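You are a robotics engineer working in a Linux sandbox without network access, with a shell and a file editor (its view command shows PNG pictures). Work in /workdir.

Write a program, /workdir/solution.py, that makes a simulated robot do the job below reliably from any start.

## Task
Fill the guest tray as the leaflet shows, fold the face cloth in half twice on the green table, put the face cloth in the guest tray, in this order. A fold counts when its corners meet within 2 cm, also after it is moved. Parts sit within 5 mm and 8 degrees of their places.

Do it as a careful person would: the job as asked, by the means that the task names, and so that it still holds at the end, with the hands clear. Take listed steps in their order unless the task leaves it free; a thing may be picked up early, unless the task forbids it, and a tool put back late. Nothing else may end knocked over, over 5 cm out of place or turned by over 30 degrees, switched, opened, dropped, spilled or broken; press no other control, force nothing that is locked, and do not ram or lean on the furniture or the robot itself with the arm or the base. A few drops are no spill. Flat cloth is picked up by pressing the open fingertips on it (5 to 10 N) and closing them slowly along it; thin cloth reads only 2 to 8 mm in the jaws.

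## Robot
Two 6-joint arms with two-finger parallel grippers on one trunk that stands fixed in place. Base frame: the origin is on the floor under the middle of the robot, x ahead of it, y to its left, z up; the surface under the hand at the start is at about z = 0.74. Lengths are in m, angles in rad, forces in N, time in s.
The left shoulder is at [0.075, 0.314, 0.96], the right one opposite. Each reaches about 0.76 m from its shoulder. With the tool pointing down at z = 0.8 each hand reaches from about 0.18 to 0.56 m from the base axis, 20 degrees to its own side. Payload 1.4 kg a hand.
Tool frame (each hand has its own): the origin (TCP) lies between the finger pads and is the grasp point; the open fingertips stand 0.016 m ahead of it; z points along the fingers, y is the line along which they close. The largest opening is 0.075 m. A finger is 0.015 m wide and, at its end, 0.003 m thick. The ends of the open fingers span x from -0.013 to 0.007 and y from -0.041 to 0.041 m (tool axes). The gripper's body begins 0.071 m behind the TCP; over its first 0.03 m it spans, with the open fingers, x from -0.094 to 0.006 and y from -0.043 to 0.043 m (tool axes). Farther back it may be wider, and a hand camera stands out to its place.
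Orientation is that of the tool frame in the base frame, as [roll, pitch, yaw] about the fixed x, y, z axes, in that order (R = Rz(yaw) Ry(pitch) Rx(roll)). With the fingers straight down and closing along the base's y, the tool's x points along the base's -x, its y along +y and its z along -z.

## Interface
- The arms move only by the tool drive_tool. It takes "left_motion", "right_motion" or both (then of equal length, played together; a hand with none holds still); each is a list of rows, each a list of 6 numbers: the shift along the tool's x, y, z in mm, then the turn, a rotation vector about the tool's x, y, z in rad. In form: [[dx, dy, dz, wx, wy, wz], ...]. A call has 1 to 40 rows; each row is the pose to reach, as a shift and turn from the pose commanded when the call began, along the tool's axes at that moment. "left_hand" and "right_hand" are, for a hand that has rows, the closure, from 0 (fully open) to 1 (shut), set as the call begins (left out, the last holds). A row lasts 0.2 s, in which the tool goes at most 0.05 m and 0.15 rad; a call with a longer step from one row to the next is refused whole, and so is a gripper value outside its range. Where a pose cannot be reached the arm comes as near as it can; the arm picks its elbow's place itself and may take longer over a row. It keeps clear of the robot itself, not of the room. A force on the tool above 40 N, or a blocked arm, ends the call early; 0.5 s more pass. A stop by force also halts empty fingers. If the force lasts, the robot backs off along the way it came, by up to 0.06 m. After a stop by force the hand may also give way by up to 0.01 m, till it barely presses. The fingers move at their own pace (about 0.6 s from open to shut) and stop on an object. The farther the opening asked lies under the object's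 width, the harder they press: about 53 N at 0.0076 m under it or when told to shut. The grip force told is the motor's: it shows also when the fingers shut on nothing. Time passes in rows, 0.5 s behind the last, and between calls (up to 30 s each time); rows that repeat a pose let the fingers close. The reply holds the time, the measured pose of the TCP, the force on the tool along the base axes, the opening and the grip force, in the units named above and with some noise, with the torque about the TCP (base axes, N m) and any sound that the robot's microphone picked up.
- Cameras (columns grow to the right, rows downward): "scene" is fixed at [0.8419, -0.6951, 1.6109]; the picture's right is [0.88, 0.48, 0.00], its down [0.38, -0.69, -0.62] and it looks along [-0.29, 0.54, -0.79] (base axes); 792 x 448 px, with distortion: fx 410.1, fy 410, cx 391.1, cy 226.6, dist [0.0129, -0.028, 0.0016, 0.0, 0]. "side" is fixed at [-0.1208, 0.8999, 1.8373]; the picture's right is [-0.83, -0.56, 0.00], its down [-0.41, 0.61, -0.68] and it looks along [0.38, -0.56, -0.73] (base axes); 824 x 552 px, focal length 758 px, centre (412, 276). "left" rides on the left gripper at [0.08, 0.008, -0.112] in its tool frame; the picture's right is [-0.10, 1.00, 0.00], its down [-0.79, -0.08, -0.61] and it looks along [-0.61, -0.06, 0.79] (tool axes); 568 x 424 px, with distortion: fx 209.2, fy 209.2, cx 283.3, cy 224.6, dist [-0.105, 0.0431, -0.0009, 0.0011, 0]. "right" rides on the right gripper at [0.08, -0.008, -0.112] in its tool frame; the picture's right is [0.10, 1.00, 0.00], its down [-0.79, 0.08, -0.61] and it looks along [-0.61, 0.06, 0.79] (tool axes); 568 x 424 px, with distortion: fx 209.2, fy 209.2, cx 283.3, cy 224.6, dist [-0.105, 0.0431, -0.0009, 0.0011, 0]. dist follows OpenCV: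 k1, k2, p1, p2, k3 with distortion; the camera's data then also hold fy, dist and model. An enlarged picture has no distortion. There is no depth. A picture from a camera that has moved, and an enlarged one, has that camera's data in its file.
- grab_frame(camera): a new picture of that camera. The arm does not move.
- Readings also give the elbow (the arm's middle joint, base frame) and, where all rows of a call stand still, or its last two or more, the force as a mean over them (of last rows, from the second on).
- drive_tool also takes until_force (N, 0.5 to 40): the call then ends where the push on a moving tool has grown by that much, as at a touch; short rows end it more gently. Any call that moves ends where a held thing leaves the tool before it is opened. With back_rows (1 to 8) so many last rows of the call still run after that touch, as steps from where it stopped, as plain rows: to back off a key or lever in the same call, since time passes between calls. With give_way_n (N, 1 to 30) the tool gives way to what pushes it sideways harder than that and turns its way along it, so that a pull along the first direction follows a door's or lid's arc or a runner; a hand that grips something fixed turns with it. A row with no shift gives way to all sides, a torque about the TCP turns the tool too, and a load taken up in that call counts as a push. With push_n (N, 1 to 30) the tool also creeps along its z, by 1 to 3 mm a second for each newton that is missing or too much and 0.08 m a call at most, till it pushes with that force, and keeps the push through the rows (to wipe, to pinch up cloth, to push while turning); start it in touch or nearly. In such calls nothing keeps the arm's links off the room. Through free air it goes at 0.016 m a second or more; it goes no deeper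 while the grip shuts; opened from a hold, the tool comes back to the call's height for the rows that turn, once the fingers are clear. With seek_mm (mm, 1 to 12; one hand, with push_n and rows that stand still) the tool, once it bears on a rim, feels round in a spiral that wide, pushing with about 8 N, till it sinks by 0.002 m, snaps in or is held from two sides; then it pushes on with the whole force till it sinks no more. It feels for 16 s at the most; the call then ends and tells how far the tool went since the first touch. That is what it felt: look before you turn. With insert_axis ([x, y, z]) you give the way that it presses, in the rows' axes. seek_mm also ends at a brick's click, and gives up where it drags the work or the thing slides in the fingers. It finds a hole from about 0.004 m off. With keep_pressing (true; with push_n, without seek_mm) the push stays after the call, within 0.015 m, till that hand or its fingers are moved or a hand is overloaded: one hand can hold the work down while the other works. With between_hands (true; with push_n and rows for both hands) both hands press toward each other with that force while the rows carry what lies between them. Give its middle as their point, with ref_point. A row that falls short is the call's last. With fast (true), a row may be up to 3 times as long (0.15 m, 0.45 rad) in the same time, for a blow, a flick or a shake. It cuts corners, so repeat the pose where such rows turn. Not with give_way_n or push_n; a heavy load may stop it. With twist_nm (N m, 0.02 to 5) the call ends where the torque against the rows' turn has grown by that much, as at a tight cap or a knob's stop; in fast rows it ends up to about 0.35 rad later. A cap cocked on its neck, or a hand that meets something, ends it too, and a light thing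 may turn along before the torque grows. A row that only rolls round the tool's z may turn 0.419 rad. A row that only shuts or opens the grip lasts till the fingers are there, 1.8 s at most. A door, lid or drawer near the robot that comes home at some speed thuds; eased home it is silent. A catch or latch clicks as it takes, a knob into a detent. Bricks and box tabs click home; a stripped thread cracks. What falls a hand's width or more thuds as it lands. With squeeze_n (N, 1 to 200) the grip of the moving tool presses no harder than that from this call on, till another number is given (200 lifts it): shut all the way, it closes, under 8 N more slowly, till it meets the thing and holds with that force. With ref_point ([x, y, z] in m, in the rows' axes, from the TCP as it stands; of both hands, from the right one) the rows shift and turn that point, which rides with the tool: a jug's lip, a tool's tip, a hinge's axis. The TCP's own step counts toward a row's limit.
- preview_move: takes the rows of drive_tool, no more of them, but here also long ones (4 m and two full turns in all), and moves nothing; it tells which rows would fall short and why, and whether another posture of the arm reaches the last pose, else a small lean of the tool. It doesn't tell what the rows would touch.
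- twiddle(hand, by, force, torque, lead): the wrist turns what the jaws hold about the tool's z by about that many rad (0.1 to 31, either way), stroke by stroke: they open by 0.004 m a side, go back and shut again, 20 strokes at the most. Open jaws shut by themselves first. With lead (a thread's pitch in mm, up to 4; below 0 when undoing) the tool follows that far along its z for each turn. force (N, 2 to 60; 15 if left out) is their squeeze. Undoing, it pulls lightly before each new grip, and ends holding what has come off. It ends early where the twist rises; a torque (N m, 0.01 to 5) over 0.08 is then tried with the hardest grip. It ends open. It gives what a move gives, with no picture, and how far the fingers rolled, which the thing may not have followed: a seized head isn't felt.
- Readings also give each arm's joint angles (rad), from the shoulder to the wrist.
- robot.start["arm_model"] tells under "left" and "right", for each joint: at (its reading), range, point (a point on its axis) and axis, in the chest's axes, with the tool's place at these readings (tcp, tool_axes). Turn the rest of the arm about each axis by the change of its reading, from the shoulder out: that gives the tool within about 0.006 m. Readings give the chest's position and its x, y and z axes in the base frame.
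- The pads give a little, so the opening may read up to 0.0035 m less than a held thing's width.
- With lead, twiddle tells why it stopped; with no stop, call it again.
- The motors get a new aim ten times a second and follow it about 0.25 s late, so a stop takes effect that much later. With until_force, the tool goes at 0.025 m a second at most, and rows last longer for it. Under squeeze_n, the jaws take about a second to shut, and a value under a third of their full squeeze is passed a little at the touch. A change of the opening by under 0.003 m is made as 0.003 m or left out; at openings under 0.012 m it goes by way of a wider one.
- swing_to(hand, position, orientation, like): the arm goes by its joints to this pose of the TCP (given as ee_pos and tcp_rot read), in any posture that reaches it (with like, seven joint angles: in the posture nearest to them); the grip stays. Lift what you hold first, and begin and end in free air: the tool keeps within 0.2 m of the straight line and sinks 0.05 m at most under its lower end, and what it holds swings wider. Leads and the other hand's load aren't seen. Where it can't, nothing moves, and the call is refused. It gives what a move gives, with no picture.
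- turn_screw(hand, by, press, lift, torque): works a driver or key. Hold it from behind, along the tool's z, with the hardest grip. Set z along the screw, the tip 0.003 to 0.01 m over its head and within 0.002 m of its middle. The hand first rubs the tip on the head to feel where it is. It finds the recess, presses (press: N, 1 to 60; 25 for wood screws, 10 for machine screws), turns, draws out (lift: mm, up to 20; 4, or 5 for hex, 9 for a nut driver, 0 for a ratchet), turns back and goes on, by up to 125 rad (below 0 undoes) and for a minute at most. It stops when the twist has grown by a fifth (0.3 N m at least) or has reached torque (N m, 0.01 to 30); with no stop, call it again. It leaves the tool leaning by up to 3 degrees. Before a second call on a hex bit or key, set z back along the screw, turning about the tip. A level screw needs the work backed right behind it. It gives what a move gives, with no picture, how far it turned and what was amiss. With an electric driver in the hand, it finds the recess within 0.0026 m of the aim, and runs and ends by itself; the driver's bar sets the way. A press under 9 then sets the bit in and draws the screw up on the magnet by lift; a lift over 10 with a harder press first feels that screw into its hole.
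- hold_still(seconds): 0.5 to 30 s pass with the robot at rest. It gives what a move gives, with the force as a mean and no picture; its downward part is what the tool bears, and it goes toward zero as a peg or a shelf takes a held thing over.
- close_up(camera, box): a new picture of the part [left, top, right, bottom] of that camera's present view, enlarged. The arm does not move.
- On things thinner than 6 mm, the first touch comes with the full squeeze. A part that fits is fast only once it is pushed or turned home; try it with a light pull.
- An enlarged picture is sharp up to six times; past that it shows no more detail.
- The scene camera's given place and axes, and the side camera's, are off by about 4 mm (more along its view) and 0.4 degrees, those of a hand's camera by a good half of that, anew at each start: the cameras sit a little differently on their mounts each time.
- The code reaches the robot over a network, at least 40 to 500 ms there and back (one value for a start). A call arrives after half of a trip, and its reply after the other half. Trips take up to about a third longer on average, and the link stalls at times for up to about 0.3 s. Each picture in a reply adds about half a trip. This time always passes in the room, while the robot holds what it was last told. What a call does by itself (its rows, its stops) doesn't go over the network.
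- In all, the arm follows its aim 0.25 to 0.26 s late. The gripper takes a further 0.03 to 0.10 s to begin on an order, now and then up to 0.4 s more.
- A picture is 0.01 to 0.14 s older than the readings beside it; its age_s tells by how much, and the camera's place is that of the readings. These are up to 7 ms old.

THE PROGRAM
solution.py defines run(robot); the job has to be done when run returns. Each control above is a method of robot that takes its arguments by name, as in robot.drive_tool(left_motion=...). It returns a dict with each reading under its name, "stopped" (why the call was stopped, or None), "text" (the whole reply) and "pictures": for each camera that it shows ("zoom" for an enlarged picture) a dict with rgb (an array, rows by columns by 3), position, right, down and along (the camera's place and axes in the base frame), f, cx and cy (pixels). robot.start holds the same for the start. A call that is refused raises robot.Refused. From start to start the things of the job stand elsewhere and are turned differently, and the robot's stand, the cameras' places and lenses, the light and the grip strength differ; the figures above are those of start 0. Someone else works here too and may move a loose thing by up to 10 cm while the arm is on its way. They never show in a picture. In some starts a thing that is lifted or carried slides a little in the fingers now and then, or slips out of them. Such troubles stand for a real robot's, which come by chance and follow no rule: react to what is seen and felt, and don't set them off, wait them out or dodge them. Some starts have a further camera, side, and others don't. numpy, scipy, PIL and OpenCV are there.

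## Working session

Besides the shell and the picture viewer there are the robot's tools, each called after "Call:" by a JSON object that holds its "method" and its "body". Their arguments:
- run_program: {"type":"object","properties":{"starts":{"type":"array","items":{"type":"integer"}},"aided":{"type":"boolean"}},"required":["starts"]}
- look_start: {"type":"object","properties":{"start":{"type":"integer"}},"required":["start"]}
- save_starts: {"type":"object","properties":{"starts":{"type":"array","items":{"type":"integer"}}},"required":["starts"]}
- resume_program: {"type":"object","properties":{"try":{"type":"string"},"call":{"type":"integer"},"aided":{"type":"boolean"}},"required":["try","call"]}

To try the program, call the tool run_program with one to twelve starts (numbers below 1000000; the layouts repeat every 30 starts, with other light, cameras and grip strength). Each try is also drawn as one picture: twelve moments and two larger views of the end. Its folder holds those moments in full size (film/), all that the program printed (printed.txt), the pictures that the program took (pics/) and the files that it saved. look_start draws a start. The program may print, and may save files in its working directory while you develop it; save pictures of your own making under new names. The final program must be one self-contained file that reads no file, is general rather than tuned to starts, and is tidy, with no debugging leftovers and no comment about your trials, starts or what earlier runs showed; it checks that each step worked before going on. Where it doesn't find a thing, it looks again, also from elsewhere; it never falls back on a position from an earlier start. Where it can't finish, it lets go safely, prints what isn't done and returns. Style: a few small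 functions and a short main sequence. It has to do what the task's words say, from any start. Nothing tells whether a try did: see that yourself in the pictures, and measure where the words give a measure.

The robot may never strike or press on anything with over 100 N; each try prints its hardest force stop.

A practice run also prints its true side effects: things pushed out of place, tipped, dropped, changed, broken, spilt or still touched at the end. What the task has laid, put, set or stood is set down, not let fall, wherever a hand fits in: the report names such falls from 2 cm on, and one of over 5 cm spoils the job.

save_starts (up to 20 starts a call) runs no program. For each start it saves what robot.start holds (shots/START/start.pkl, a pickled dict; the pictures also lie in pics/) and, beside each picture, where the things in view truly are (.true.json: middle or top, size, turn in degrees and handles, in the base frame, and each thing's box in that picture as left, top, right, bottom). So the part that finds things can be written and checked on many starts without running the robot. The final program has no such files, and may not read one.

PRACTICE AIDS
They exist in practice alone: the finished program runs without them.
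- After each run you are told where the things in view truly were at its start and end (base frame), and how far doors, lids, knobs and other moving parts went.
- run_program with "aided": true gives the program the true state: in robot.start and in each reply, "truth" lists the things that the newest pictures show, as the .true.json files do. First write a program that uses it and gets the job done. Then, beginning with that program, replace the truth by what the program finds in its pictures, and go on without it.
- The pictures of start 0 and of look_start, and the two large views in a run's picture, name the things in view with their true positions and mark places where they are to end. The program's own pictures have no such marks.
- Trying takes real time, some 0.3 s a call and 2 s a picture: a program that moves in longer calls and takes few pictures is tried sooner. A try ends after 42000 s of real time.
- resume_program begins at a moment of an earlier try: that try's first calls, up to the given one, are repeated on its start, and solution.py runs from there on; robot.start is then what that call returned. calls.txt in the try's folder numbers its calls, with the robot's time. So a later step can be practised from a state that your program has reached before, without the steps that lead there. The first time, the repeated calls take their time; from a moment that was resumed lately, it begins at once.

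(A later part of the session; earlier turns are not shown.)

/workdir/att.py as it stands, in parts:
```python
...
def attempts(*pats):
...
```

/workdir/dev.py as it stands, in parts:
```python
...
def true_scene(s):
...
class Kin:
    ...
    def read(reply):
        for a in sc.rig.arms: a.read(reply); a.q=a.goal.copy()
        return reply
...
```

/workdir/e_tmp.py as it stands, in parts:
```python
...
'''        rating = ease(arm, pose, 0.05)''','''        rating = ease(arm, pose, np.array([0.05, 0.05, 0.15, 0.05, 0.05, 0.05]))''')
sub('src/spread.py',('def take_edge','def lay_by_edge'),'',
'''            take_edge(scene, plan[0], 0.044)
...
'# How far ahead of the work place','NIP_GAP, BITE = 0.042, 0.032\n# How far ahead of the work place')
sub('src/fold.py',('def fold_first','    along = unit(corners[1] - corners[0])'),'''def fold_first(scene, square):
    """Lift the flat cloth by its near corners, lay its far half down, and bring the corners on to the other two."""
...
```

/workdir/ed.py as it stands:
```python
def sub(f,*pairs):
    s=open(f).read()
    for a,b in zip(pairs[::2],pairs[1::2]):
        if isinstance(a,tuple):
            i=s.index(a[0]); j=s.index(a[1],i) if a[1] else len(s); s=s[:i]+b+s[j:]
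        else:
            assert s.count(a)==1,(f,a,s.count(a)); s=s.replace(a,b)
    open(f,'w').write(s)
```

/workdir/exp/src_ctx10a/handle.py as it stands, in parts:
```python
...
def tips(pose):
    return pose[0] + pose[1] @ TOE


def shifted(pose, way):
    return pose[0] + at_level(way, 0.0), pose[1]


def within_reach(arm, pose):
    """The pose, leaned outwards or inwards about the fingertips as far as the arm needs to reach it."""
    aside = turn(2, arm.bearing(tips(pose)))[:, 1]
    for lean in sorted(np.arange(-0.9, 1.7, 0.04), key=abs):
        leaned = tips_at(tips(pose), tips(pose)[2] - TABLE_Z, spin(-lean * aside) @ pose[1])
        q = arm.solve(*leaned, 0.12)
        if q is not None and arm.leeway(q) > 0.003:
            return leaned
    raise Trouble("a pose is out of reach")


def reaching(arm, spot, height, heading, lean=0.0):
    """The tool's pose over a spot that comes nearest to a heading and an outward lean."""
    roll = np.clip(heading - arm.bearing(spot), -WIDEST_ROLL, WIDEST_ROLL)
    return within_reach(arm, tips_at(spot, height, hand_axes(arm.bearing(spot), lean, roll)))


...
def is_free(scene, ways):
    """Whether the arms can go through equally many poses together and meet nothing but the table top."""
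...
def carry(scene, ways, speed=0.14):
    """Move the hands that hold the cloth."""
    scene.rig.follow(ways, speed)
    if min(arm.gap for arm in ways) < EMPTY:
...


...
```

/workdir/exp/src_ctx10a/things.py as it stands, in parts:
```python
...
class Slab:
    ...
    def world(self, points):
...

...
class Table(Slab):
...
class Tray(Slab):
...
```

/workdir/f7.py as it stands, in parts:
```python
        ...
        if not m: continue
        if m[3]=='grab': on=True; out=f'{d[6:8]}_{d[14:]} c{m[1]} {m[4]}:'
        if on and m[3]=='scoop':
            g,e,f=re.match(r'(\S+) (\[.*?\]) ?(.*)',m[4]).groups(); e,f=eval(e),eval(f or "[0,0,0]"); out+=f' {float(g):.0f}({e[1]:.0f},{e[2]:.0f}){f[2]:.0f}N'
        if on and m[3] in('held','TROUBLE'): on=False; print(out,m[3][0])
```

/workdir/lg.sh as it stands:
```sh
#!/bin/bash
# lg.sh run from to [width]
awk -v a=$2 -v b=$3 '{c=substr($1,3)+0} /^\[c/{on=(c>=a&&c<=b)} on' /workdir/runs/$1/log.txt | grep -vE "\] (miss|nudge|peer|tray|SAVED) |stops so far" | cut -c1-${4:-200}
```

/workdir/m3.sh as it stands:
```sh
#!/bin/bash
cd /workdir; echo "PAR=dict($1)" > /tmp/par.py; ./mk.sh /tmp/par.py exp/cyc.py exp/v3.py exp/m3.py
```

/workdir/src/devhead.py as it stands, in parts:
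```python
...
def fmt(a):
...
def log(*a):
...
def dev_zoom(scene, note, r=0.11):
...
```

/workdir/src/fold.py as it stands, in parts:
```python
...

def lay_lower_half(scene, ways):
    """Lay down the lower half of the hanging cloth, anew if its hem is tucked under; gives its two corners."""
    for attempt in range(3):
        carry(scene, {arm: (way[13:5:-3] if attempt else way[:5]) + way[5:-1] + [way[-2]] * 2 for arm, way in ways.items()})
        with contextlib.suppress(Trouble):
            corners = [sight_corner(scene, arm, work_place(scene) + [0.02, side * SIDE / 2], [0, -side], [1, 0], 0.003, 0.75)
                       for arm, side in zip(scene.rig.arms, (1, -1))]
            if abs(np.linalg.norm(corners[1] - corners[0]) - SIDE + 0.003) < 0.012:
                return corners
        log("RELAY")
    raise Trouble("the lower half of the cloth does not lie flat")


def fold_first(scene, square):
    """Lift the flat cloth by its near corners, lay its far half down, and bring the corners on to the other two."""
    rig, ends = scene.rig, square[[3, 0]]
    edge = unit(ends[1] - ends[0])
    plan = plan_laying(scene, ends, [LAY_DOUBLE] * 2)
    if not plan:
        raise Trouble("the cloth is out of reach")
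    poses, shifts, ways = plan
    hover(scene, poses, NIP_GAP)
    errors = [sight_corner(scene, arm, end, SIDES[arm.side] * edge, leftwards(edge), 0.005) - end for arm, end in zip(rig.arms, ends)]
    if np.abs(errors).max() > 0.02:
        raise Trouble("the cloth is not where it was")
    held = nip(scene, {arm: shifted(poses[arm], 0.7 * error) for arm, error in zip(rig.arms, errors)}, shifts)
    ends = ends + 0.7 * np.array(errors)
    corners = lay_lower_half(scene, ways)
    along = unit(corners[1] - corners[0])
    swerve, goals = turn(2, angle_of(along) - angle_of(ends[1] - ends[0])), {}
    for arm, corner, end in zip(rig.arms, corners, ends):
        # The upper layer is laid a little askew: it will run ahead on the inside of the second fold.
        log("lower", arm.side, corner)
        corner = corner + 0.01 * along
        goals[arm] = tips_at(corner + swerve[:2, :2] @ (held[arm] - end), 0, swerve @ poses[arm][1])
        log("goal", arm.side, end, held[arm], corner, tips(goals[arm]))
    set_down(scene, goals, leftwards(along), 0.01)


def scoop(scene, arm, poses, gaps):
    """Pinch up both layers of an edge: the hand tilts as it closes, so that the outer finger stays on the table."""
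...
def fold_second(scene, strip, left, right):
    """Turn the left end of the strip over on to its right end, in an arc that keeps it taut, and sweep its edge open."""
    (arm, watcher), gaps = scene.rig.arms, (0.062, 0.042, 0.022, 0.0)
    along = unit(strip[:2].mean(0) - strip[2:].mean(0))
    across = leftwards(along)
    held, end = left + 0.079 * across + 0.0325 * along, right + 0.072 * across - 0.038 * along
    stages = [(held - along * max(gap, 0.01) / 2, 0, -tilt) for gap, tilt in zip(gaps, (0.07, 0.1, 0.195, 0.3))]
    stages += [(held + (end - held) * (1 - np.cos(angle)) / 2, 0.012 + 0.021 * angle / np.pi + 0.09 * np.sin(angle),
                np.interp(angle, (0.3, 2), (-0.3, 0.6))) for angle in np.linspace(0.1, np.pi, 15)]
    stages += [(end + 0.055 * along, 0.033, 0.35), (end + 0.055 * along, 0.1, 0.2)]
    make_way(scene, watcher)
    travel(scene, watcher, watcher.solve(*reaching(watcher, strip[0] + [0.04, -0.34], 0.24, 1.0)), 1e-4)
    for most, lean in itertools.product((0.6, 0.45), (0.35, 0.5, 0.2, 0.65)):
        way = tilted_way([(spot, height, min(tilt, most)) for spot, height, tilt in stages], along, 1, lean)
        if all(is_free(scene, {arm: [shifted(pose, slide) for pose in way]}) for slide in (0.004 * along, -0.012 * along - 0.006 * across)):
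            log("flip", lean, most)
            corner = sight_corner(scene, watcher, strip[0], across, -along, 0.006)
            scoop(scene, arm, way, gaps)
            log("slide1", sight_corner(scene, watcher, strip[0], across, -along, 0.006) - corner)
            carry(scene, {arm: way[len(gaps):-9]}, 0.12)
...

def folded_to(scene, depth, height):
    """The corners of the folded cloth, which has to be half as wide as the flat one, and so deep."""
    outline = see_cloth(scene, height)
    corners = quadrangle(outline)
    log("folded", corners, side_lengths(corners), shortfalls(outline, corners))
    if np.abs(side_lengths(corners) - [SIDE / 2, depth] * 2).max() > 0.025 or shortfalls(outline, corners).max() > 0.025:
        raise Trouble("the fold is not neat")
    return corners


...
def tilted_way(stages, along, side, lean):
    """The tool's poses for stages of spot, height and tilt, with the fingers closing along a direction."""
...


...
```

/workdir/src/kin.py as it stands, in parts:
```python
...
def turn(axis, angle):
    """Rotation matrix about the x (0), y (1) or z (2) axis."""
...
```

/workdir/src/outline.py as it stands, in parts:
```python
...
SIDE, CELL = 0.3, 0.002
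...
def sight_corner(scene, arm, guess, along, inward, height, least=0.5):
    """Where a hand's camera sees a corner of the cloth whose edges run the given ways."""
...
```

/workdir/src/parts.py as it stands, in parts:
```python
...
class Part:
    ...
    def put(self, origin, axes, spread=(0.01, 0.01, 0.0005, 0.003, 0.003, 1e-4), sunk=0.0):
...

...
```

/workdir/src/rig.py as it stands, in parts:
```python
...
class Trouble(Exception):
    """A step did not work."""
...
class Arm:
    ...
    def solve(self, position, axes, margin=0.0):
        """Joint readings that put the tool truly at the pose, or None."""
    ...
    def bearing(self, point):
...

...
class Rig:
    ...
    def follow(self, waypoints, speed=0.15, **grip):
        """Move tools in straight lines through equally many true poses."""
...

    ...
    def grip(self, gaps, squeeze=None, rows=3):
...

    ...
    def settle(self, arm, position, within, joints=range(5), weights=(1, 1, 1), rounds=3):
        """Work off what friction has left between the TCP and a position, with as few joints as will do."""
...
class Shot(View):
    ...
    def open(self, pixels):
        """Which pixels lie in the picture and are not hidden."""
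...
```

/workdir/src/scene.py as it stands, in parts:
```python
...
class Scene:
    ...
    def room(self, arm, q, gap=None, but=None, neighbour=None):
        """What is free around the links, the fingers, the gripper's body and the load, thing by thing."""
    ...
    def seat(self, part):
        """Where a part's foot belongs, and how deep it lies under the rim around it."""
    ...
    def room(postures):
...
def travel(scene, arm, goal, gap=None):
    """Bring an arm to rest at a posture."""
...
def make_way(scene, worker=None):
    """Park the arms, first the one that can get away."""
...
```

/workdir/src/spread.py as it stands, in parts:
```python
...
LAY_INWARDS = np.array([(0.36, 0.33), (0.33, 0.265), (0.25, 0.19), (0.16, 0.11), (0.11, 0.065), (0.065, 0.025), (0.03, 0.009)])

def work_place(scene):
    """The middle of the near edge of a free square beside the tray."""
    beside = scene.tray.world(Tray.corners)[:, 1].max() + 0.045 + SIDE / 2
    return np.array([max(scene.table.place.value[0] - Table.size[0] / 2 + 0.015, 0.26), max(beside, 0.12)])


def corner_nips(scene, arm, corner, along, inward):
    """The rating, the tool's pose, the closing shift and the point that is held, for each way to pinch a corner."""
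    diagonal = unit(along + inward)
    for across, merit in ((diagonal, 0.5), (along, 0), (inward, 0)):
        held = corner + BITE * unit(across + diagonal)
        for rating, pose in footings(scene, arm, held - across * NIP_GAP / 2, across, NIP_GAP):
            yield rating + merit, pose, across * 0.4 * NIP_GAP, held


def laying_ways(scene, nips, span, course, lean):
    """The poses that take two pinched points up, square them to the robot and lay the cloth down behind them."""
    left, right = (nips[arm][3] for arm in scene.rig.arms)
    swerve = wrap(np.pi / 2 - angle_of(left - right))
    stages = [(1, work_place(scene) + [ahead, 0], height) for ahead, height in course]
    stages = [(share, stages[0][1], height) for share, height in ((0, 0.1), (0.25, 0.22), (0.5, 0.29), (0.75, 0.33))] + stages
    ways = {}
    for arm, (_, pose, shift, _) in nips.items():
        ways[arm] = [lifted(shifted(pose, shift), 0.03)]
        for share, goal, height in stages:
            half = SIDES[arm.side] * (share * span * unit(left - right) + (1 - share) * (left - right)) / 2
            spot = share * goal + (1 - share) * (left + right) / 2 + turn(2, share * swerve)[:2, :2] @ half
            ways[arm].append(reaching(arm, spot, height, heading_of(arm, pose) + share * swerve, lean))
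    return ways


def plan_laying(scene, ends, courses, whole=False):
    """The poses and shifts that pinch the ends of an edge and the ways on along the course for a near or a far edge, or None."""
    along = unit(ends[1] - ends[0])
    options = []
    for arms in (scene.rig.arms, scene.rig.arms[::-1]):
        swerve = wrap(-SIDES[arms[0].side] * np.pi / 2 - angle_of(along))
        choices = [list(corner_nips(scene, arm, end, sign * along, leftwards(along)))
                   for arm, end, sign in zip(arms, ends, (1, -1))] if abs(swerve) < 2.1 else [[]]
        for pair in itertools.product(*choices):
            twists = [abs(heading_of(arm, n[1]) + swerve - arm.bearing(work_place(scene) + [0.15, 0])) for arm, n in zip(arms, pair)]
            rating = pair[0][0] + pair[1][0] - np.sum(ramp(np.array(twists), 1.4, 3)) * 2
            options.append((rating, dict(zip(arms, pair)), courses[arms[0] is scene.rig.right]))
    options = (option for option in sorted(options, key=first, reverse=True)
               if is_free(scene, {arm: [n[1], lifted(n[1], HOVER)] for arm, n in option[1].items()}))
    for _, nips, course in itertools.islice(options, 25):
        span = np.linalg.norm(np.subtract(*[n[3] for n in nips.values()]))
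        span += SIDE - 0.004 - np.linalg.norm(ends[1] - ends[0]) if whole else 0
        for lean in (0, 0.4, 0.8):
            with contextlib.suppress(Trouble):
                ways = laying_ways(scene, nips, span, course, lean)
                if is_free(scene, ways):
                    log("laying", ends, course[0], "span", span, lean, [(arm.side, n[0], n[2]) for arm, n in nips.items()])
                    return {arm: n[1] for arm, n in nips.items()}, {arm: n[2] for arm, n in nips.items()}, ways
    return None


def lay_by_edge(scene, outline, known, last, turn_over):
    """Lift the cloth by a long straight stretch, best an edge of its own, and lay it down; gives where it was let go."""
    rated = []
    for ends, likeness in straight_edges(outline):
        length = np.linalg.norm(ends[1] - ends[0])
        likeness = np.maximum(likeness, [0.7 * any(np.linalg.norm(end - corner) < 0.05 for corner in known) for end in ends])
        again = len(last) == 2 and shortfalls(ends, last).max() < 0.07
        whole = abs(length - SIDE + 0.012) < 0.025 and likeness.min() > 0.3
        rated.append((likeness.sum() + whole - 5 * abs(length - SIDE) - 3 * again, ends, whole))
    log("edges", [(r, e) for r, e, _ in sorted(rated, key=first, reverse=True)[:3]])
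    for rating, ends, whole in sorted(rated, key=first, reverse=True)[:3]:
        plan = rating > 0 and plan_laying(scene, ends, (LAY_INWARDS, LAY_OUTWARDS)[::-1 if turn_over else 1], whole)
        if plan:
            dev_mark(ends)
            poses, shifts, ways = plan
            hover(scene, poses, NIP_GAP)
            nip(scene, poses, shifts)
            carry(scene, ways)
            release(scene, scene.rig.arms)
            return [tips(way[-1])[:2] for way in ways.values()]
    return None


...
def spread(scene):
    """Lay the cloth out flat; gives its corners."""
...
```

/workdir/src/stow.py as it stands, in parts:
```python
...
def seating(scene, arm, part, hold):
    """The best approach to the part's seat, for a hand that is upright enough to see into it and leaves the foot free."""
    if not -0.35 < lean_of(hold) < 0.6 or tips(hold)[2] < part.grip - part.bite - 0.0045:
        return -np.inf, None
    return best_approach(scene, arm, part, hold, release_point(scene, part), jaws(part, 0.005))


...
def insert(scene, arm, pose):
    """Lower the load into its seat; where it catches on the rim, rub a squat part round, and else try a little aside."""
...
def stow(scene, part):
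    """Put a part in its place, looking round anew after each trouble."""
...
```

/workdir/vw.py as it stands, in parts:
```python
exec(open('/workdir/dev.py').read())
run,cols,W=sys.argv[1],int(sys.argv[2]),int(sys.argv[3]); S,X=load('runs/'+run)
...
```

Call:
{"method": "run_program", "body": {"starts": [1,4], "aided": true}}

```text
start 1: the program ran to its end; ended at 873 s after 396 calls; force stops 1, the hardest at 40 N; side effects: none; picture: runs/065_start1/film.png
truly, at the start (base frame, m): guest tray middle [0.424, -0.289, 0.753], turned -80.0 degrees; round soap dish middle [0.579, 0.086, 0.751], turned -13.0 degrees; round honey soap middle [0.298, 0.025, 0.754], turned -94.0 degrees; hand salve pot middle [0.536, 0.176, 0.761], turned 9.0 degrees; votive candle middle [0.723, 0.288, 0.765], turned -126.0 degrees; lip balm tube middle [0.294, 0.165, 0.773], turned -80.0 degrees; face cloth middle [0.439, 0.009, 0.761], its own corners [[0.457, 0.0, 0.743], [0.485, -0.09, 0.751], [0.476, -0.089, 0.771], [0.479, 0.144, 0.743]], 26% lying open; green table top [0.56, -0.05, 0.74], turned -90.0 degrees; guest tray top [0.373, -0.298, 0.746], turned -80.0 degrees; guest tray leaflet middle [0.754, -0.163, 0.873], turned -94.0 degrees
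truly, at the end (base frame, m): guest tray middle [0.424, -0.29, 0.753], turned -81.0 degrees; round soap dish middle [0.515, -0.215, 0.757], turned 34.0 degrees; round honey soap middle [0.516, -0.214, 0.766], turned -146.0 degrees; hand salve pot middle [0.549, -0.29, 0.767], turned -74.0 degrees; votive candle middle [0.517, -0.349, 0.771], turned 22.0 degrees; lip balm tube middle [0.493, -0.286, 0.779], turned -171.0 degrees; face cloth middle [0.363, 0.118, 0.746], its own corners [[0.308, -0.032, 0.759], [0.308, -0.028, 0.751], [0.289, 0.263, 0.747], [0.286, 0.251, 0.755]], 50% lying open; green table top [0.56, -0.05, 0.74], turned -90.0 degrees; guest tray top [0.373, -0.299, 0.746], turned -81.0 degrees

start 4: the program ran to its end; ended at 1083 s after 523 calls; force stops 1, the hardest at 40 N; side effects: none; picture: runs/065_start4/film.png
truly, at the start (base frame, m): guest tray middle [0.476, -0.182, 0.753], turned -89.0 degrees; round soap dish middle [0.53, 0.209, 0.751], turned 19.0 degrees; round honey soap middle [0.311, 0.183, 0.754], turned -62.0 degrees; hand salve pot middle [0.539, 0.307, 0.761], turned 49.0 degrees; votive candle middle [0.332, 0.373, 0.765], turned 96.0 degrees; lip balm tube middle [0.391, 0.212, 0.773], turned -106.0 degrees; face cloth middle [0.439, 0.059, 0.761], its own corners [[0.457, 0.05, 0.743], [0.485, -0.04, 0.751], [0.476, -0.039, 0.771], [0.479, 0.194, 0.743]], 26% lying open; green table top [0.56, 0.0, 0.74], turned -90.0 degrees; guest tray top [0.424, -0.183, 0.746], turned -89.0 degrees
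truly, at the end (base frame, m): guest tray middle [0.476, -0.182, 0.753], turned -89.0 degrees; round soap dish middle [0.577, -0.122, 0.757], turned 70.0 degrees; round honey soap middle [0.577, -0.122, 0.766], turned -87.0 degrees; hand salve pot middle [0.602, -0.201, 0.767], turned -5.0 degrees; votive candle middle [0.561, -0.253, 0.771], turned -105.0 degrees; lip balm tube middle [0.544, -0.188, 0.779], turned -95.0 degrees; face cloth middle [0.359, 0.124, 0.746], its own corners [[0.29, 0.265, 0.76], [0.294, -0.019, 0.749], [0.289, -0.02, 0.743], [0.296, 0.274, 0.744]], 52% lying open; green table top [0.56, 0.0, 0.74], turned -90.0 degrees; guest tray top [0.424, -0.183, 0.746], turned -89.0 degrees
```

```bash
cd /workdir; for s in 1 4; do grep -E "TROUBLE|STOPPED|RELAY|FLAT|FOLD|\] C[01] |Trace|flip|seated|real" runs/065_start$s/log.txt | cut -c1-210; echo; done; tail -12 runs/065_start1/log.txt | cut -c1-200;  tail -8 runs/065_start4/log.txt | cut -c1-200
```

```text
[c66 t115 p21] TROUBLE the dish is not in the fingers
[c111 t218 p34] seated dish 0.881 [0.7272, -0.7229, 1.2467, 1.4014, -7.2565, 0.0] true offset [[1.2, -1.6], foot, 6, tilt, 0]
[c127 t249 p38] seated soap 0.9394 [1.7345, 1.7763, 0.2039, 4.8545, 3.1259, 0.0] true offset [[3.3, 0.3], foot, 12, tilt, 0]
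[c153 t313 p44] seated pot 0.7913 [-1.0577, -0.074, 0.9418, -3.0664, 41.0564, -0.0] true offset [[-0.6, -0.8], foot, 6, tilt, 0]
[c173 t375 p48] TROUBLE the candle is badly held
[c209 t448 p60] seated candle 0.9151 [-0.1866, 1.0981, -0.6711, -7.589, -2.0783, -0.0] true offset [[0.1, 0.7], foot, 6, tilt, 0]
[c233 t502 p65] seated balm 0.8621 [0.0282, 0.0718, 1.8344, -4.1021, -7.8264, 0.0] true offset [[0.6, 0.6], foot, 6, tilt, 0]
[c314 t715 p80] FLAT [[[285, -23, 5], [576, -23, 3], [589, 261, 3], [297, 275, 5]], 0.99]
[c336 t767 p85] FOLD1 [[[312, -39, 20], [312, -35, 11], [281, 253, 7], [279, 241, 15]], 0.5] []
[c360 t801 p94] C1 6 left [[280.7, 254.0, 745.3], [277.8, 242.5, 753.8]]
[c379 t833 p100] C0 6 right [[312.8, -38.4, 761.1], [311.3, -40.5, 759.0]]
[c380 t843 p100] flip 0.5 0.6
[c389 t857 p102] STOPPED stopped in row 3 (left hand): the force on the tool passed its limit at 40 N (the readings are from after the stop); the commanded pose is now the measured one []
[c391 t860 p102] TROUBLE the move was cut short
[c396 t873 p11] real time 1092 cpu 47 MB 477

[c80 t143 p24] TROUBLE the dish is badly held
[c117 t216 p36] seated dish 1.0 [0.4842, 0.9965, 1.7578, 23.2304, 5.8832, 0.0] true offset [[1.0, 0.4], foot, 6, tilt, 0]
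[c145 t277 p42] seated soap 0.9126 [1.8705, -1.7723, -0.5405, 11.1564, -5.8615, 0.0] true offset [[2.1, -1.8], foot, 12, tilt, 0]
[c148 t288 p43] TROUBLE the pot is not as it was
[c192 t380 p56] seated pot 0.735 [0.418, -1.0259, 1.1406, 2.4839, 20.2795, -0.0] true offset [[1.6, -1.7], foot, 6, tilt, 0]
[c219 t446 p62] seated candle 0.9327 [1.1881, 1.1331, -0.9855, -18.513, 2.1014, -0.0] true offset [[2.1, 1.9], foot, 6, tilt, 0]
[c257 t522 p70] seated balm 0.8864 [-1.0597, 1.1967, -0.1565, 4.8962, -7.2318, -0.0] true offset [[-0.2, 0.6], foot, 6, tilt, 0]
[c439 t934 p103] FLAT [[[278, 256, 13], [270, -20, 8], [562, -42, 3], [569, 257, 3]], 0.99]
[c463 t986 p108] FOLD1 [[[283, 256, 22], [297, -27, 9], [293, -28, 3], [288, 267, 4]], 0.51] []
[c487 t1018 p117] C1 6 left [[286.3, 268.6, 744.9], [280.3, 257.8, 759.6], [282.7, 256.4, 762.3]]
[c506 t1047 p123] C0 6 right [[291.0, -28.0, 741.8], [295.4, -27.9, 751.5]]
[c507 t1056 p123] flip 0.5 0.6
[c516 t1069 p125] STOPPED stopped in row 3 (left hand): the force on the tool passed its limit at 40 N (the readings are from after the stop); the commanded pose is now the measured one []
[c518 t1071 p125] TROUBLE the move was cut short
[c523 t1083 p17] real time 1437 cpu 53 MB 480

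[c389 t857 p102]   >> stops so far: 1, the hardest at 40 N
[c389 t857 p102]   >> stopped in row 3 (left hand): the force on the tool passed its limit at 40 N (the readings are from after the stop); the commanded pose is now the measured one
[c389 t857 p102] STOPPED stopped in row 3 (left hand): the force on the tool passed its limit at 40 N (the readings are from after the stop); the commanded pose is now the measured one []
[c390 t859 p102]   >> stops so far: 1, the hardest at 40 N
[c391 t860 p102]   >> stops so far: 1, the hardest at 40 N
[c391 t860 p102] TROUBLE the move was cut short
[c392 t862 p102]   >> stops so far: 1, the hardest at 40 N
[c393 t863 p102]   >> stops so far: 1, the hardest at 40 N
[c394 t865 p102]   >> stops so far: 1, the hardest at 40 N
[c395 t869 p102]   >> stops so far: 1, the hardest at 40 N
[c396 t873 p102]   >> stops so far: 1, the hardest at 40 N
[c396 t873 p11] real time 1092 cpu 47 MB 477
[c518 t1071 p125]   >> stops so far: 1, the hardest at 40 N
[c518 t1071 p125] TROUBLE the move was cut short
[c519 t1072 p125]   >> stops so far: 1, the hardest at 40 N
[c520 t1073 p125]   >> stops so far: 1, the hardest at 40 N
[c521 t1075 p125]   >> stops so far: 1, the hardest at 40 N
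[c522 t1079 p125]   >> stops so far: 1, the hardest at 40 N
[c523 t1083 p125]   >> stops so far: 1, the hardest at 40 N
[c523 t1083 p17] real time 1437 cpu 53 MB 480
```

```bash
cd /workdir && ./lg.sh 065_start1 380 389 230;  ./lg.sh 065_start4 507 516 230; grep -E "^ *(38[5-9]|51[2-6])\b" runs/065_start1/calls.txt | cut -c1-200; ./lg.sh 065_start1 62 66 200;  ./lg.sh 065_start1 166 173 200; ./lg.sh 065_start4 74 80 200; ./lg.sh 065_start4 147 148 200
```

```text
[c380 t843 p100] flip 0.5 0.6
[c381 t843 p101] corner [0.3084, -0.0459] [0.3121, -0.0424] 0.737 [[[312, -39, 20], [312, -35, 11], [281, 253, 7], [279, 241, 15]], 0.5]
[c387 t854 p102] pressed [[[357.9254, 255.2567, 2.0233], [-5.0179, 0.2069, 1.3553], [-2.8, -0.4, 16.8]]]
[c388 t856 p102] scoop 42.2 [-2.9442, 3.4025, 3.3179] [-6.1, 3.1, 16.0]
[c389 t857 p102]   >> stopped in row 3 (left hand): the force on the tool passed its limit at 40 N (the readings are from after the stop); the commanded pose is now the measured one
[c389 t857 p102] STOPPED stopped in row 3 (left hand): the force on the tool passed its limit at 40 N (the readings are from after the stop); the commanded pose is now the measured one []
[c507 t1056 p123] flip 0.5 0.6
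[c508 t1056 p124] corner [0.2882, -0.0314] [0.2883, -0.0324] 0.9713 [[[283, 256, 22], [297, -27, 9], [293, -28, 3], [288, 267, 4]], 0.51]
[c514 t1066 p125] pressed [[[362.314, 262.9887, 1.3676], [-3.5884, -0.2406, 1.6807], [-1.8, 3.1, 17.6]]]
[c515 t1067 p125] scoop 43.2 [-1.4366, 1.9383, 2.6457] [-7.0, 3.8, 17.4]
[c516 t1069 p125]   >> stopped in row 3 (left hand): the force on the tool passed its limit at 40 N (the readings are from after the stop); the commanded pose is now the measured one
[c516 t1069 p125] STOPPED stopped in row 3 (left hand): the force on the tool passed its limit at 40 N (the readings are from after the stop); the commanded pose is now the measured one []
385 851.2 s drive_tool
386 852.7 s drive_tool
387 854.1 s drive_tool
388 855.5 s drive_tool
389 857.2 s drive_tool
[c62 t90 p20] locate dish 1.8737 [0.5808, 0.0858, 0.7399] [-0.0011, 0.0014, 1.0] [0.579, 0.086, 0.751]
[c62 t90 p20] locate soap 1.791 [0.2995, 0.0246, 0.7405] [0.0007, 0.0006, 1.0] [0.298, 0.025, 0.754]
[c62 t90 p20] locate pot 1.7664 [0.5374, 0.176, 0.7397] [-0.0005, 0.0002, 1.0] [0.536, 0.176, 0.761]
[c62 t90 p20] locate candle 1.5382 [0.7252, 0.2883, 0.7388] [-0.0005, 0.0016, 1.0] [0.723, 0.288, 0.765]
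[c62 t90 p20] locate balm 1.5801 [0.2949, 0.1651, 0.7402] [-0.0, -0.001, 1.0] [0.294, 0.165, 0.773]
[c62 t90 p20] stock True []
[c62 t90 p20] pick dish left -1.546 -1.2503
[c64 t106 p21] close dish 0.9859 [-0.4762, -0.1968, 1.7965] true [[-1.4, 0.4, -1.7], 0]
[c66 t115 p21] gripped 0.0 [-0.01, 0.0, 0.0194]
[c66 t115 p21] TROUBLE the dish is not in the fingers
[c167 t358 p47] close candle 0.8 [-1.1056, 7.7196, -3.5123] true [[-0.5, -1.2, 3.5], 0]
[c170 t366 p47] gripped 0.034 [-0.0034, 0.0, 0.0303]
[c173 t375 p48] load candle 0.9636 [1.0169, 0.2341, 0.7702, -13.5118, -3.4043, -0.0] true [[-2.4, 4.1, 1.0], 1]
[c173 t375 p48] TROUBLE the candle is badly held
[c75 t132 p23] close dish 0.9773 [-3.4953, 1.5848, 0.4237] true [[2.1, -1.0, -0.4], 0]
[c77 t138 p23] gripped 0.0548 [-0.0016, 0.0, 0.0241]
[c80 t143 p24] load dish 0.8452 [0.8784, -1.0882, -6.6768, 172.2771, 204.1985, 0.0] true [[-6.6, -0.8, 1.1], 0]
[c80 t143 p24] TROUBLE the dish is badly held
[c148 t288 p43] close pot 0.1532 [-6.2748, -9.4595, -6.1068] true [[-21.4, -33.9, 6.2], 0]
[c148 t288 p43] locate pot 1.6222 [0.5093, 0.2661, 0.7403] [0.0004, 0.0009, 1.0] [0.51, 0.265, 0.761]
[c148 t288 p43] TROUBLE the pot is not as it was
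```

```bash
cd /workdir && sed -e "s/m\[3\]=='grab'/m[3]=='flip'/; s/in('held','TROUBLE')/in('slide1','TROUBLE')/" f7.py > /tmp/f7b.py; cp /tmp/f7b.py f7b.py; python3 f7b.py '061_*' '065_*' | cut -c1-150; grep -B3 -H "STOPPED.*left hand): the force" runs/059*/log.txt runs/06[0-4]*/log.txt | grep -v ">>" | cut -c1-160; ./lg.sh 065_start1 67 84 160 | grep -E "locate dish|>>"
```

```text
61_10 c316 0.35 0.6: 41(3,2)13N 21(5,5)5N 8(6,4)12N s
61_10 c743 0.35 0.6: 44(4,2)12N 21(7,5)4N 8(6,4)12N s
61_10 c1059 0.65 0.6: T
61_11 c466 0.35 0.6: 42(2,5)7N 21(4,5)11N 11(5,5)11N s
61_11 c774 0.35 0.6: 42(3,4)16N 21(4,5)12N 12(4,4)12N s
61_2 c309 0.35 0.6: 40(3,3)12N 20(6,3)9N 11(6,3)10N s
61_2 c695 0.35 0.6: 43(4,3)12N 20(6,3)10N 10(7,4)8N s
61_2 c1095 0.35 0.6: 42(5,3)14N 22(8,3)12N 8(7,4)10N s
61_20 c687 0.35 0.6: 42(3,2)6N 21(6,2)8N 8(7,2)9N s
61_20 c1011 0.35 0.6: 42(2,2)6N 22(5,1)10N 8(6,2)10N s
61_28 c411 0.35 0.6: 42(1,1)6N 22(5,1)10N 12(5,1)10N s
61_28 c683 0.35 0.6: 42(2,0)6N 22(5,1)9N 7(4,1)9N s
61_28 c959 0.35 0.6: 44(5,1)18N 21(6,1)15N 7(5,2)10N s
61_4 c560 0.5 0.6: 42(3,3)10N 22(6,3)12N 12(6,3)13N s
61_4 c898 0.35 0.6: 40(3,2)12N 22(5,2)11N 8(5,3)10N s
61_4 c1211 0.35 0.6: 42(1,3)12N 20(2,3)9N 7(3,3)9N s
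61_8 c377 0.35 0.6: 43(5,3)12N 20(8,3)12N 13(9,4)11N s
61_8 c667 0.35 0.6: 45(4,4)11N 20(5,3)10N 8(4,4)10N s
65_1 c380 0.5 0.6: 42(3,3)16N T
65_4 c507 0.5 0.6: 43(2,3)17N T
runs/064_start22/log.txt-[c320 t824 p95] miss [4.9329, 0.4004, 1.5352]
runs/064_start22/log.txt:[c322 t826 p95] STOPPED stopped in row 1 (left hand): the force on the tool passed its limit at 40 N (the readings are from after the s
--
runs/064_start9/log.txt-[c410 t865 p127] nudge [0.0, 6.3, -14.0, 0.0, 3.3, 0.0] [0.0, 0.0, -2.0, 1.0, 2.0, 0.0] [1.0, 1.0, 1.0, 1.0, 1.0, 1.0] [2.3, 26.0, 35.3,
runs/064_start9/log.txt:[c411 t866 p127] STOPPED stopped in row 1 (left hand): the force on the tool passed its limit at 54 N (the readings are from after the s
--
runs/064_start9/log.txt-[c433 t908 p135] close balm 0.8889 [-2.5585, -0.2898, -0.6616] true [[1.2, -2.5, 0.7], 90]
runs/064_start9/log.txt:[c434 t910 p135] STOPPED stopped in row 8 (left hand): the force on the tool passed its limit at 40 N (the readings are from after the s
[c84 t150 p28] locate dish 1.8915 [0.5944, 0.0053, 0.7396] [-0.0009, 0.0007, 1.0] [0.593, 0.006, 0.751]
```

```bash
cd /workdir && python3 - <<'E'
from ed import sub
sub('src/stow.py','tips(hold)[2] < part.grip - part.bite - 0.0045','tips(hold)[2] < 0.55 * (part.grip - part.bite)')
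E
cat > /tmp/t.py <<'E'
import sys; sys.path.insert(0,'/workdir')
from att import *
R=[]
for a in attempts('059_*','061_*','065_*'):
    if 'F1' in a and a['Q']:
        F=a['F1']; r,l=F[:2].mean(0),F[2:].mean(0); R.append([*(r+l)[:2]/2,np.degrees(np.arctan2(r[0]-l[0],l[1]-r[1]))])
print(len(R),np.percentile(R,[0,5,25,50,75,95,100],axis=0).T.round().tolist())
E
python3 /tmp/t.py
cat > kin5.py <<'E'
exec(open('/workdir/dev.py').read())
import multiprocessing as mp
class Done(Exception): pass
def one(a):
    s,x,ang=a
    sc=true_scene(s); sc.heap=None; rig=sc.rig; out=[f'{x:.2f} {ang:3d}']
    for p in sc.parts: p.put(sc.seat(p)[0],np.eye(3)); p.stowed=True
    def play(paths,gaps=None,squeeze=None):
        for a,p in paths.items(): a.goal=a.q=np.array(p[-1])
    rig.play=play; G=globals(); W=[]
    def lg(*a):
        if a[0]=='flip': raise Done(f'{a[1]:.2f}/{a[2]:.2f}'.replace('0.','.'))
    G['log']=lg; G['dev_why']=lambda *a: W.append(fmt(a[:4]).replace('reach ','R').replace('left ','').replace(' ',''))
    for y in (.09,.12,.15,.18,.22,.27):
        Q=[x,y]+np.array([[0,-.146],[.148,-.146],[.148,.146],[0,.146]])@turn(2,np.radians(ang))[:2,:2].T; W.clear()
        try: fold_second(sc,Q,Q[3],Q[0])
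        except Done as d: out.append(f'{d} {W[0][:12] if W else "":12s}')
        except Trouble as t: out.append(f'NO      {W[0][:12] if W else "":12s}')
    return ' '.join(map(str,out))
with mp.Pool(2) as p: print('\n'.join(p.map(one,[(1,x,a) for x in (.27,.29,.31,.34) for a in (-2,3,8)])))
E
python3 kin5.py; python3 - <<'E'
exec(open('/workdir/dev.py').read())
print([(s,*(work_place(true_scene(s))*100).round().astype(int).tolist()) for s in range(30)])
E
```

```text
40 [[262.0, 268.0, 287.0, 298.0, 318.0, 359.0, 362.0], [86.0, 90.0, 110.0, 121.0, 188.0, 228.0, 250.0], [-12.0, -5.0, -1.0, 2.0, 4.0, 7.0, 10.0]]
0.27  -2 .50/.60 [reach,[[15, .35/.60              .35/.60              .35/.60              .35/.60              .35/.60             
0.27   3 .50/.60 [reach,[[14, .35/.60              .35/.60              .35/.60              .35/.60              .35/.60             
0.27   8 NO      [reach,[[13, .35/.45 [reach,[[16, .35/.60              .35/.60              .35/.60              .35/.60             
0.29  -2 .50/.60 [reach,[[15, .35/.60              .35/.60              .35/.60              .35/.60              .35/.60             
0.29   3 .50/.60 [reach,[[14, .35/.60              .35/.60              .35/.60              .35/.60              .35/.60             
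0.29   8 .65/.60 [reach,[[13, .50/.60 [reach,[[15, .35/.60              .35/.60              .35/.60              .35/.60             
0.31  -2 .50/.60 [reach,[[14, .35/.60              .35/.60              .35/.60              .35/.60              .35/.60             
0.31   3 .65/.60 [reach,[[13, .50/.60 [reach,[[16, .35/.60              .35/.60              .35/.60              .35/.60             
0.31   8 .65/.60 [reach,[[13, .50/.60 [reach,[[14, .35/.60              .35/.60              .35/.60              .35/.60             
0.34  -2 .50/.60 [reach,[[13, .50/.60 [reach,[[16, .35/.60              .35/.60              .35/.60              .35/.60             
0.34   3 .65/.60 [reach,[[13, .50/.60 [reach,[[14, .35/.60              .35/.60              .35/.60              .35/.60             
0.34   8 .65/.60 [reach,[[13, .50/.60 [reach,[[13, .50/.60 [reach,[[16, .35/.60              .35/.60              .35/.60             
[(0, 28, 16), (1, 26, 12), (2, 28, 19), (3, 28, 12), (4, 26, 12), (5, 28, 12), (6, 33, 18), (7, 28, 15), (8, 33, 12), (9, 26, 14), (10, 28, 12), (11, 26, 23), (12, 26, 14), (13, 28, 12), (14, 26, 12), (15, 28, 20), (16, 26, 12), (17, 33, 12), (18, 26, 12), (19, 26, 12), (20, 33, 23), (21, 28, 12), (22, 28, 14), (23, 26, 12), (24, 26, 16), (25, 28, 12), (26, 26, 13), (27, 28, 13), (28, 26, 21), (29, 26, 12)]
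```

```bash
cd /workdir && python3 - <<'E'
from ed import sub
sub('src/spread.py',
('def work_place','def corner_nips'),
'''def work_place(scene, wanted=0.12):
    """The middle of the near edge of a free square beside the tray, as far to the left as wanted if there is room."""
    near, left = scene.table.place.value[:2] + Table.size * [-0.5, 0.5]
    beside = scene.tray.world(Tray.corners)[:, 1].max() + 0.045 + SIDE / 2
    return np.array([max(near + 0.015, 0.26), max(beside, min(wanted, left - 0.05 - SIDE / 2))])


''',
'stages = [(1, work_place(scene) + [ahead, 0], height) for ahead, height in course]','stages = [(1, place + [ahead, 0], height) for ahead, height in course]',
'def laying_ways(scene, nips, span, course, lean):','def laying_ways(scene, nips, span, place, course, lean):',
'def plan_laying(scene, ends, courses, whole=False):','def plan_laying(scene, ends, place, courses, whole=False):',
'arm.bearing(work_place(scene) + [0.15, 0])','arm.bearing(place + [0.15, 0])',
'laying_ways(scene, nips, span, course, lean)','laying_ways(scene, nips, span, place, course, lean)',
'plan_laying(scene, ends, (LAY_INWARDS','plan_laying(scene, ends, work_place(scene), (LAY_INWARDS')
sub('src/fold.py',
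'def lay_lower_half(scene, ways):','def lay_lower_half(scene, ways, place):',
'sight_corner(scene, arm, work_place(scene) + [0.02,','sight_corner(scene, arm, place + [0.02,',
'rig, ends = scene.rig, square[[3, 0]]','rig, ends, place = scene.rig, square[[3, 0]], work_place(scene, 0.175)',
'plan_laying(scene, ends, [LAY','plan_laying(scene, ends, place, [LAY',
'corners = lay_lower_half(scene, ways)','corners = lay_lower_half(scene, ways, place)',
('    make_way(scene, watcher)\n','def folded_to'),
'''    way = tilted_way(stages, along, 1, 0.35)
    if not is_free(scene, {arm: way[:4] + [within_reach(arm, pose) for pose in way[4:]]}):
        raise Trouble("the cloth is out of reach")
    make_way(scene, watcher)
    travel(scene, watcher, watcher.solve(*reaching(watcher, strip[0] + [0.04, -0.34], 0.24, 1.0)), 1e-4)
    log("flip", *[np.linalg.norm(within_reach(arm, way[i])[1] - way[i][1]) * 0.707 for i in (4, -3, -2)])
    corner = sight_corner(scene, watcher, strip[0], across, -along, 0.006)
    scoop(scene, arm, way, gaps)
    carry(scene, {arm: [within_reach(arm, pose) for pose in way[4:-9]]}, 0.12)
    slide = sight_corner(scene, watcher, strip[0], across, -along, 0.006) - corner
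    log("slide2", slide)
    way = [within_reach(arm, shifted(pose, slide)) for pose in way[-9:]]
    carry(scene, {arm: way[:-2] + [way[-3]] * 2}, 0.12)
    scene.rig.settle(arm, way[-3][0], 0.003, weights=(1, 1, 0.3), rounds=2)
    dev_zoom(scene, "held")
    scene.rig.grip({arm: 0.04})
    scene.rig.follow({arm: way[-2:]}, 0.08)
    return slide


''')
sub('kin5.py',"raise Done(f'{a[1]:.2f}/{a[2]:.2f}'","raise Done(f'{a[1]:.2f}/{a[2]:.2f}/{a[3]:.2f}'")
E
python3 kin5.py; python3 - <<'E'
exec(open('/workdir/dev.py').read())
print([(s,*(work_place(true_scene(s),.175)*100).round().astype(int).tolist()) for s in range(30)])
E
```

```text
0.27  -2 .02/.06/.02              .02/.02/.02              .02/.02/.02              .02/.02/.02              .02/.02/.02              .02/.02/.02             
0.27   3 .02/.10/.02              .02/.02/.02              .02/.02/.02              .02/.02/.02              .02/.02/.02              .02/.02/.02             
0.27   8 .02/.14/.06              .02/.06/.02              .02/.02/.02              .02/.02/.02              .02/.02/.02              .02/.02/.02             
0.29  -2 .02/.06/.02              .02/.02/.02              .02/.02/.02              .02/.02/.02              .02/.02/.02              .02/.02/.02             
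0.29   3 .02/.10/.06              .02/.02/.02              .02/.02/.02              .02/.02/.02              .02/.02/.02              .02/.02/.02             
0.29   8 .02/.14/.06              .02/.06/.02              .02/.02/.02              .02/.02/.02              .02/.02/.02              .02/.02/.02             
0.31  -2 .02/.10/.06              .02/.02/.02              .02/.02/.02              .02/.02/.02              .02/.02/.02              .02/.02/.02             
0.31   3 .02/.14/.06              .02/.06/.02              .02/.02/.02              .02/.02/.02              .02/.02/.02              .02/.02/.02             
0.31   8 .02/.18/.10              .02/.10/.02              .02/.02/.02              .02/.02/.02              .02/.02/.02              .02/.02/.02             
0.34  -2 .02/.14/.10              .02/.06/.02              .02/.02/.02              .02/.02/.02              .02/.02/.02              .02/.02/.02             
0.34   3 .02/.18/.14              .02/.10/.06              .02/.02/.02              .02/.02/.02              .02/.02/.02              .02/.02/.02             
0.34   8 .02/.22/.18              .02/.14/.10              .02/.06/.02              .02/.02/.02              .02/.02/.02              .02/.02/.02             
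[(0, 28, 18), (1, 26, 18), (2, 28, 19), (3, 28, 18), (4, 26, 18), (5, 28, 18), (6, 33, 18), (7, 28, 18), (8, 33, 15), (9, 26, 18), (10, 28, 18), (11, 26, 23), (12, 26, 18), (13, 28, 18), (14, 26, 15), (15, 28, 20), (16, 26, 18), (17, 33, 18), (18, 26, 18), (19, 26, 18), (20, 33, 23), (21, 28, 15), (22, 28, 18), (23, 26, 18), (24, 26, 18), (25, 28, 15), (26, 26, 18), (27, 28, 18), (28, 26, 21), (29, 26, 18)]
```

```bash
cd /workdir && sed -i 's/np.arange(-0.9, 1.7, 0.04)/np.arange(-22, 43) * 0.04/' src/handle.py
./m3.sh "limit=100,who=('V1','V1t','V2','V4','V7','V9')"
```

```text
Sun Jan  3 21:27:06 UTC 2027
```

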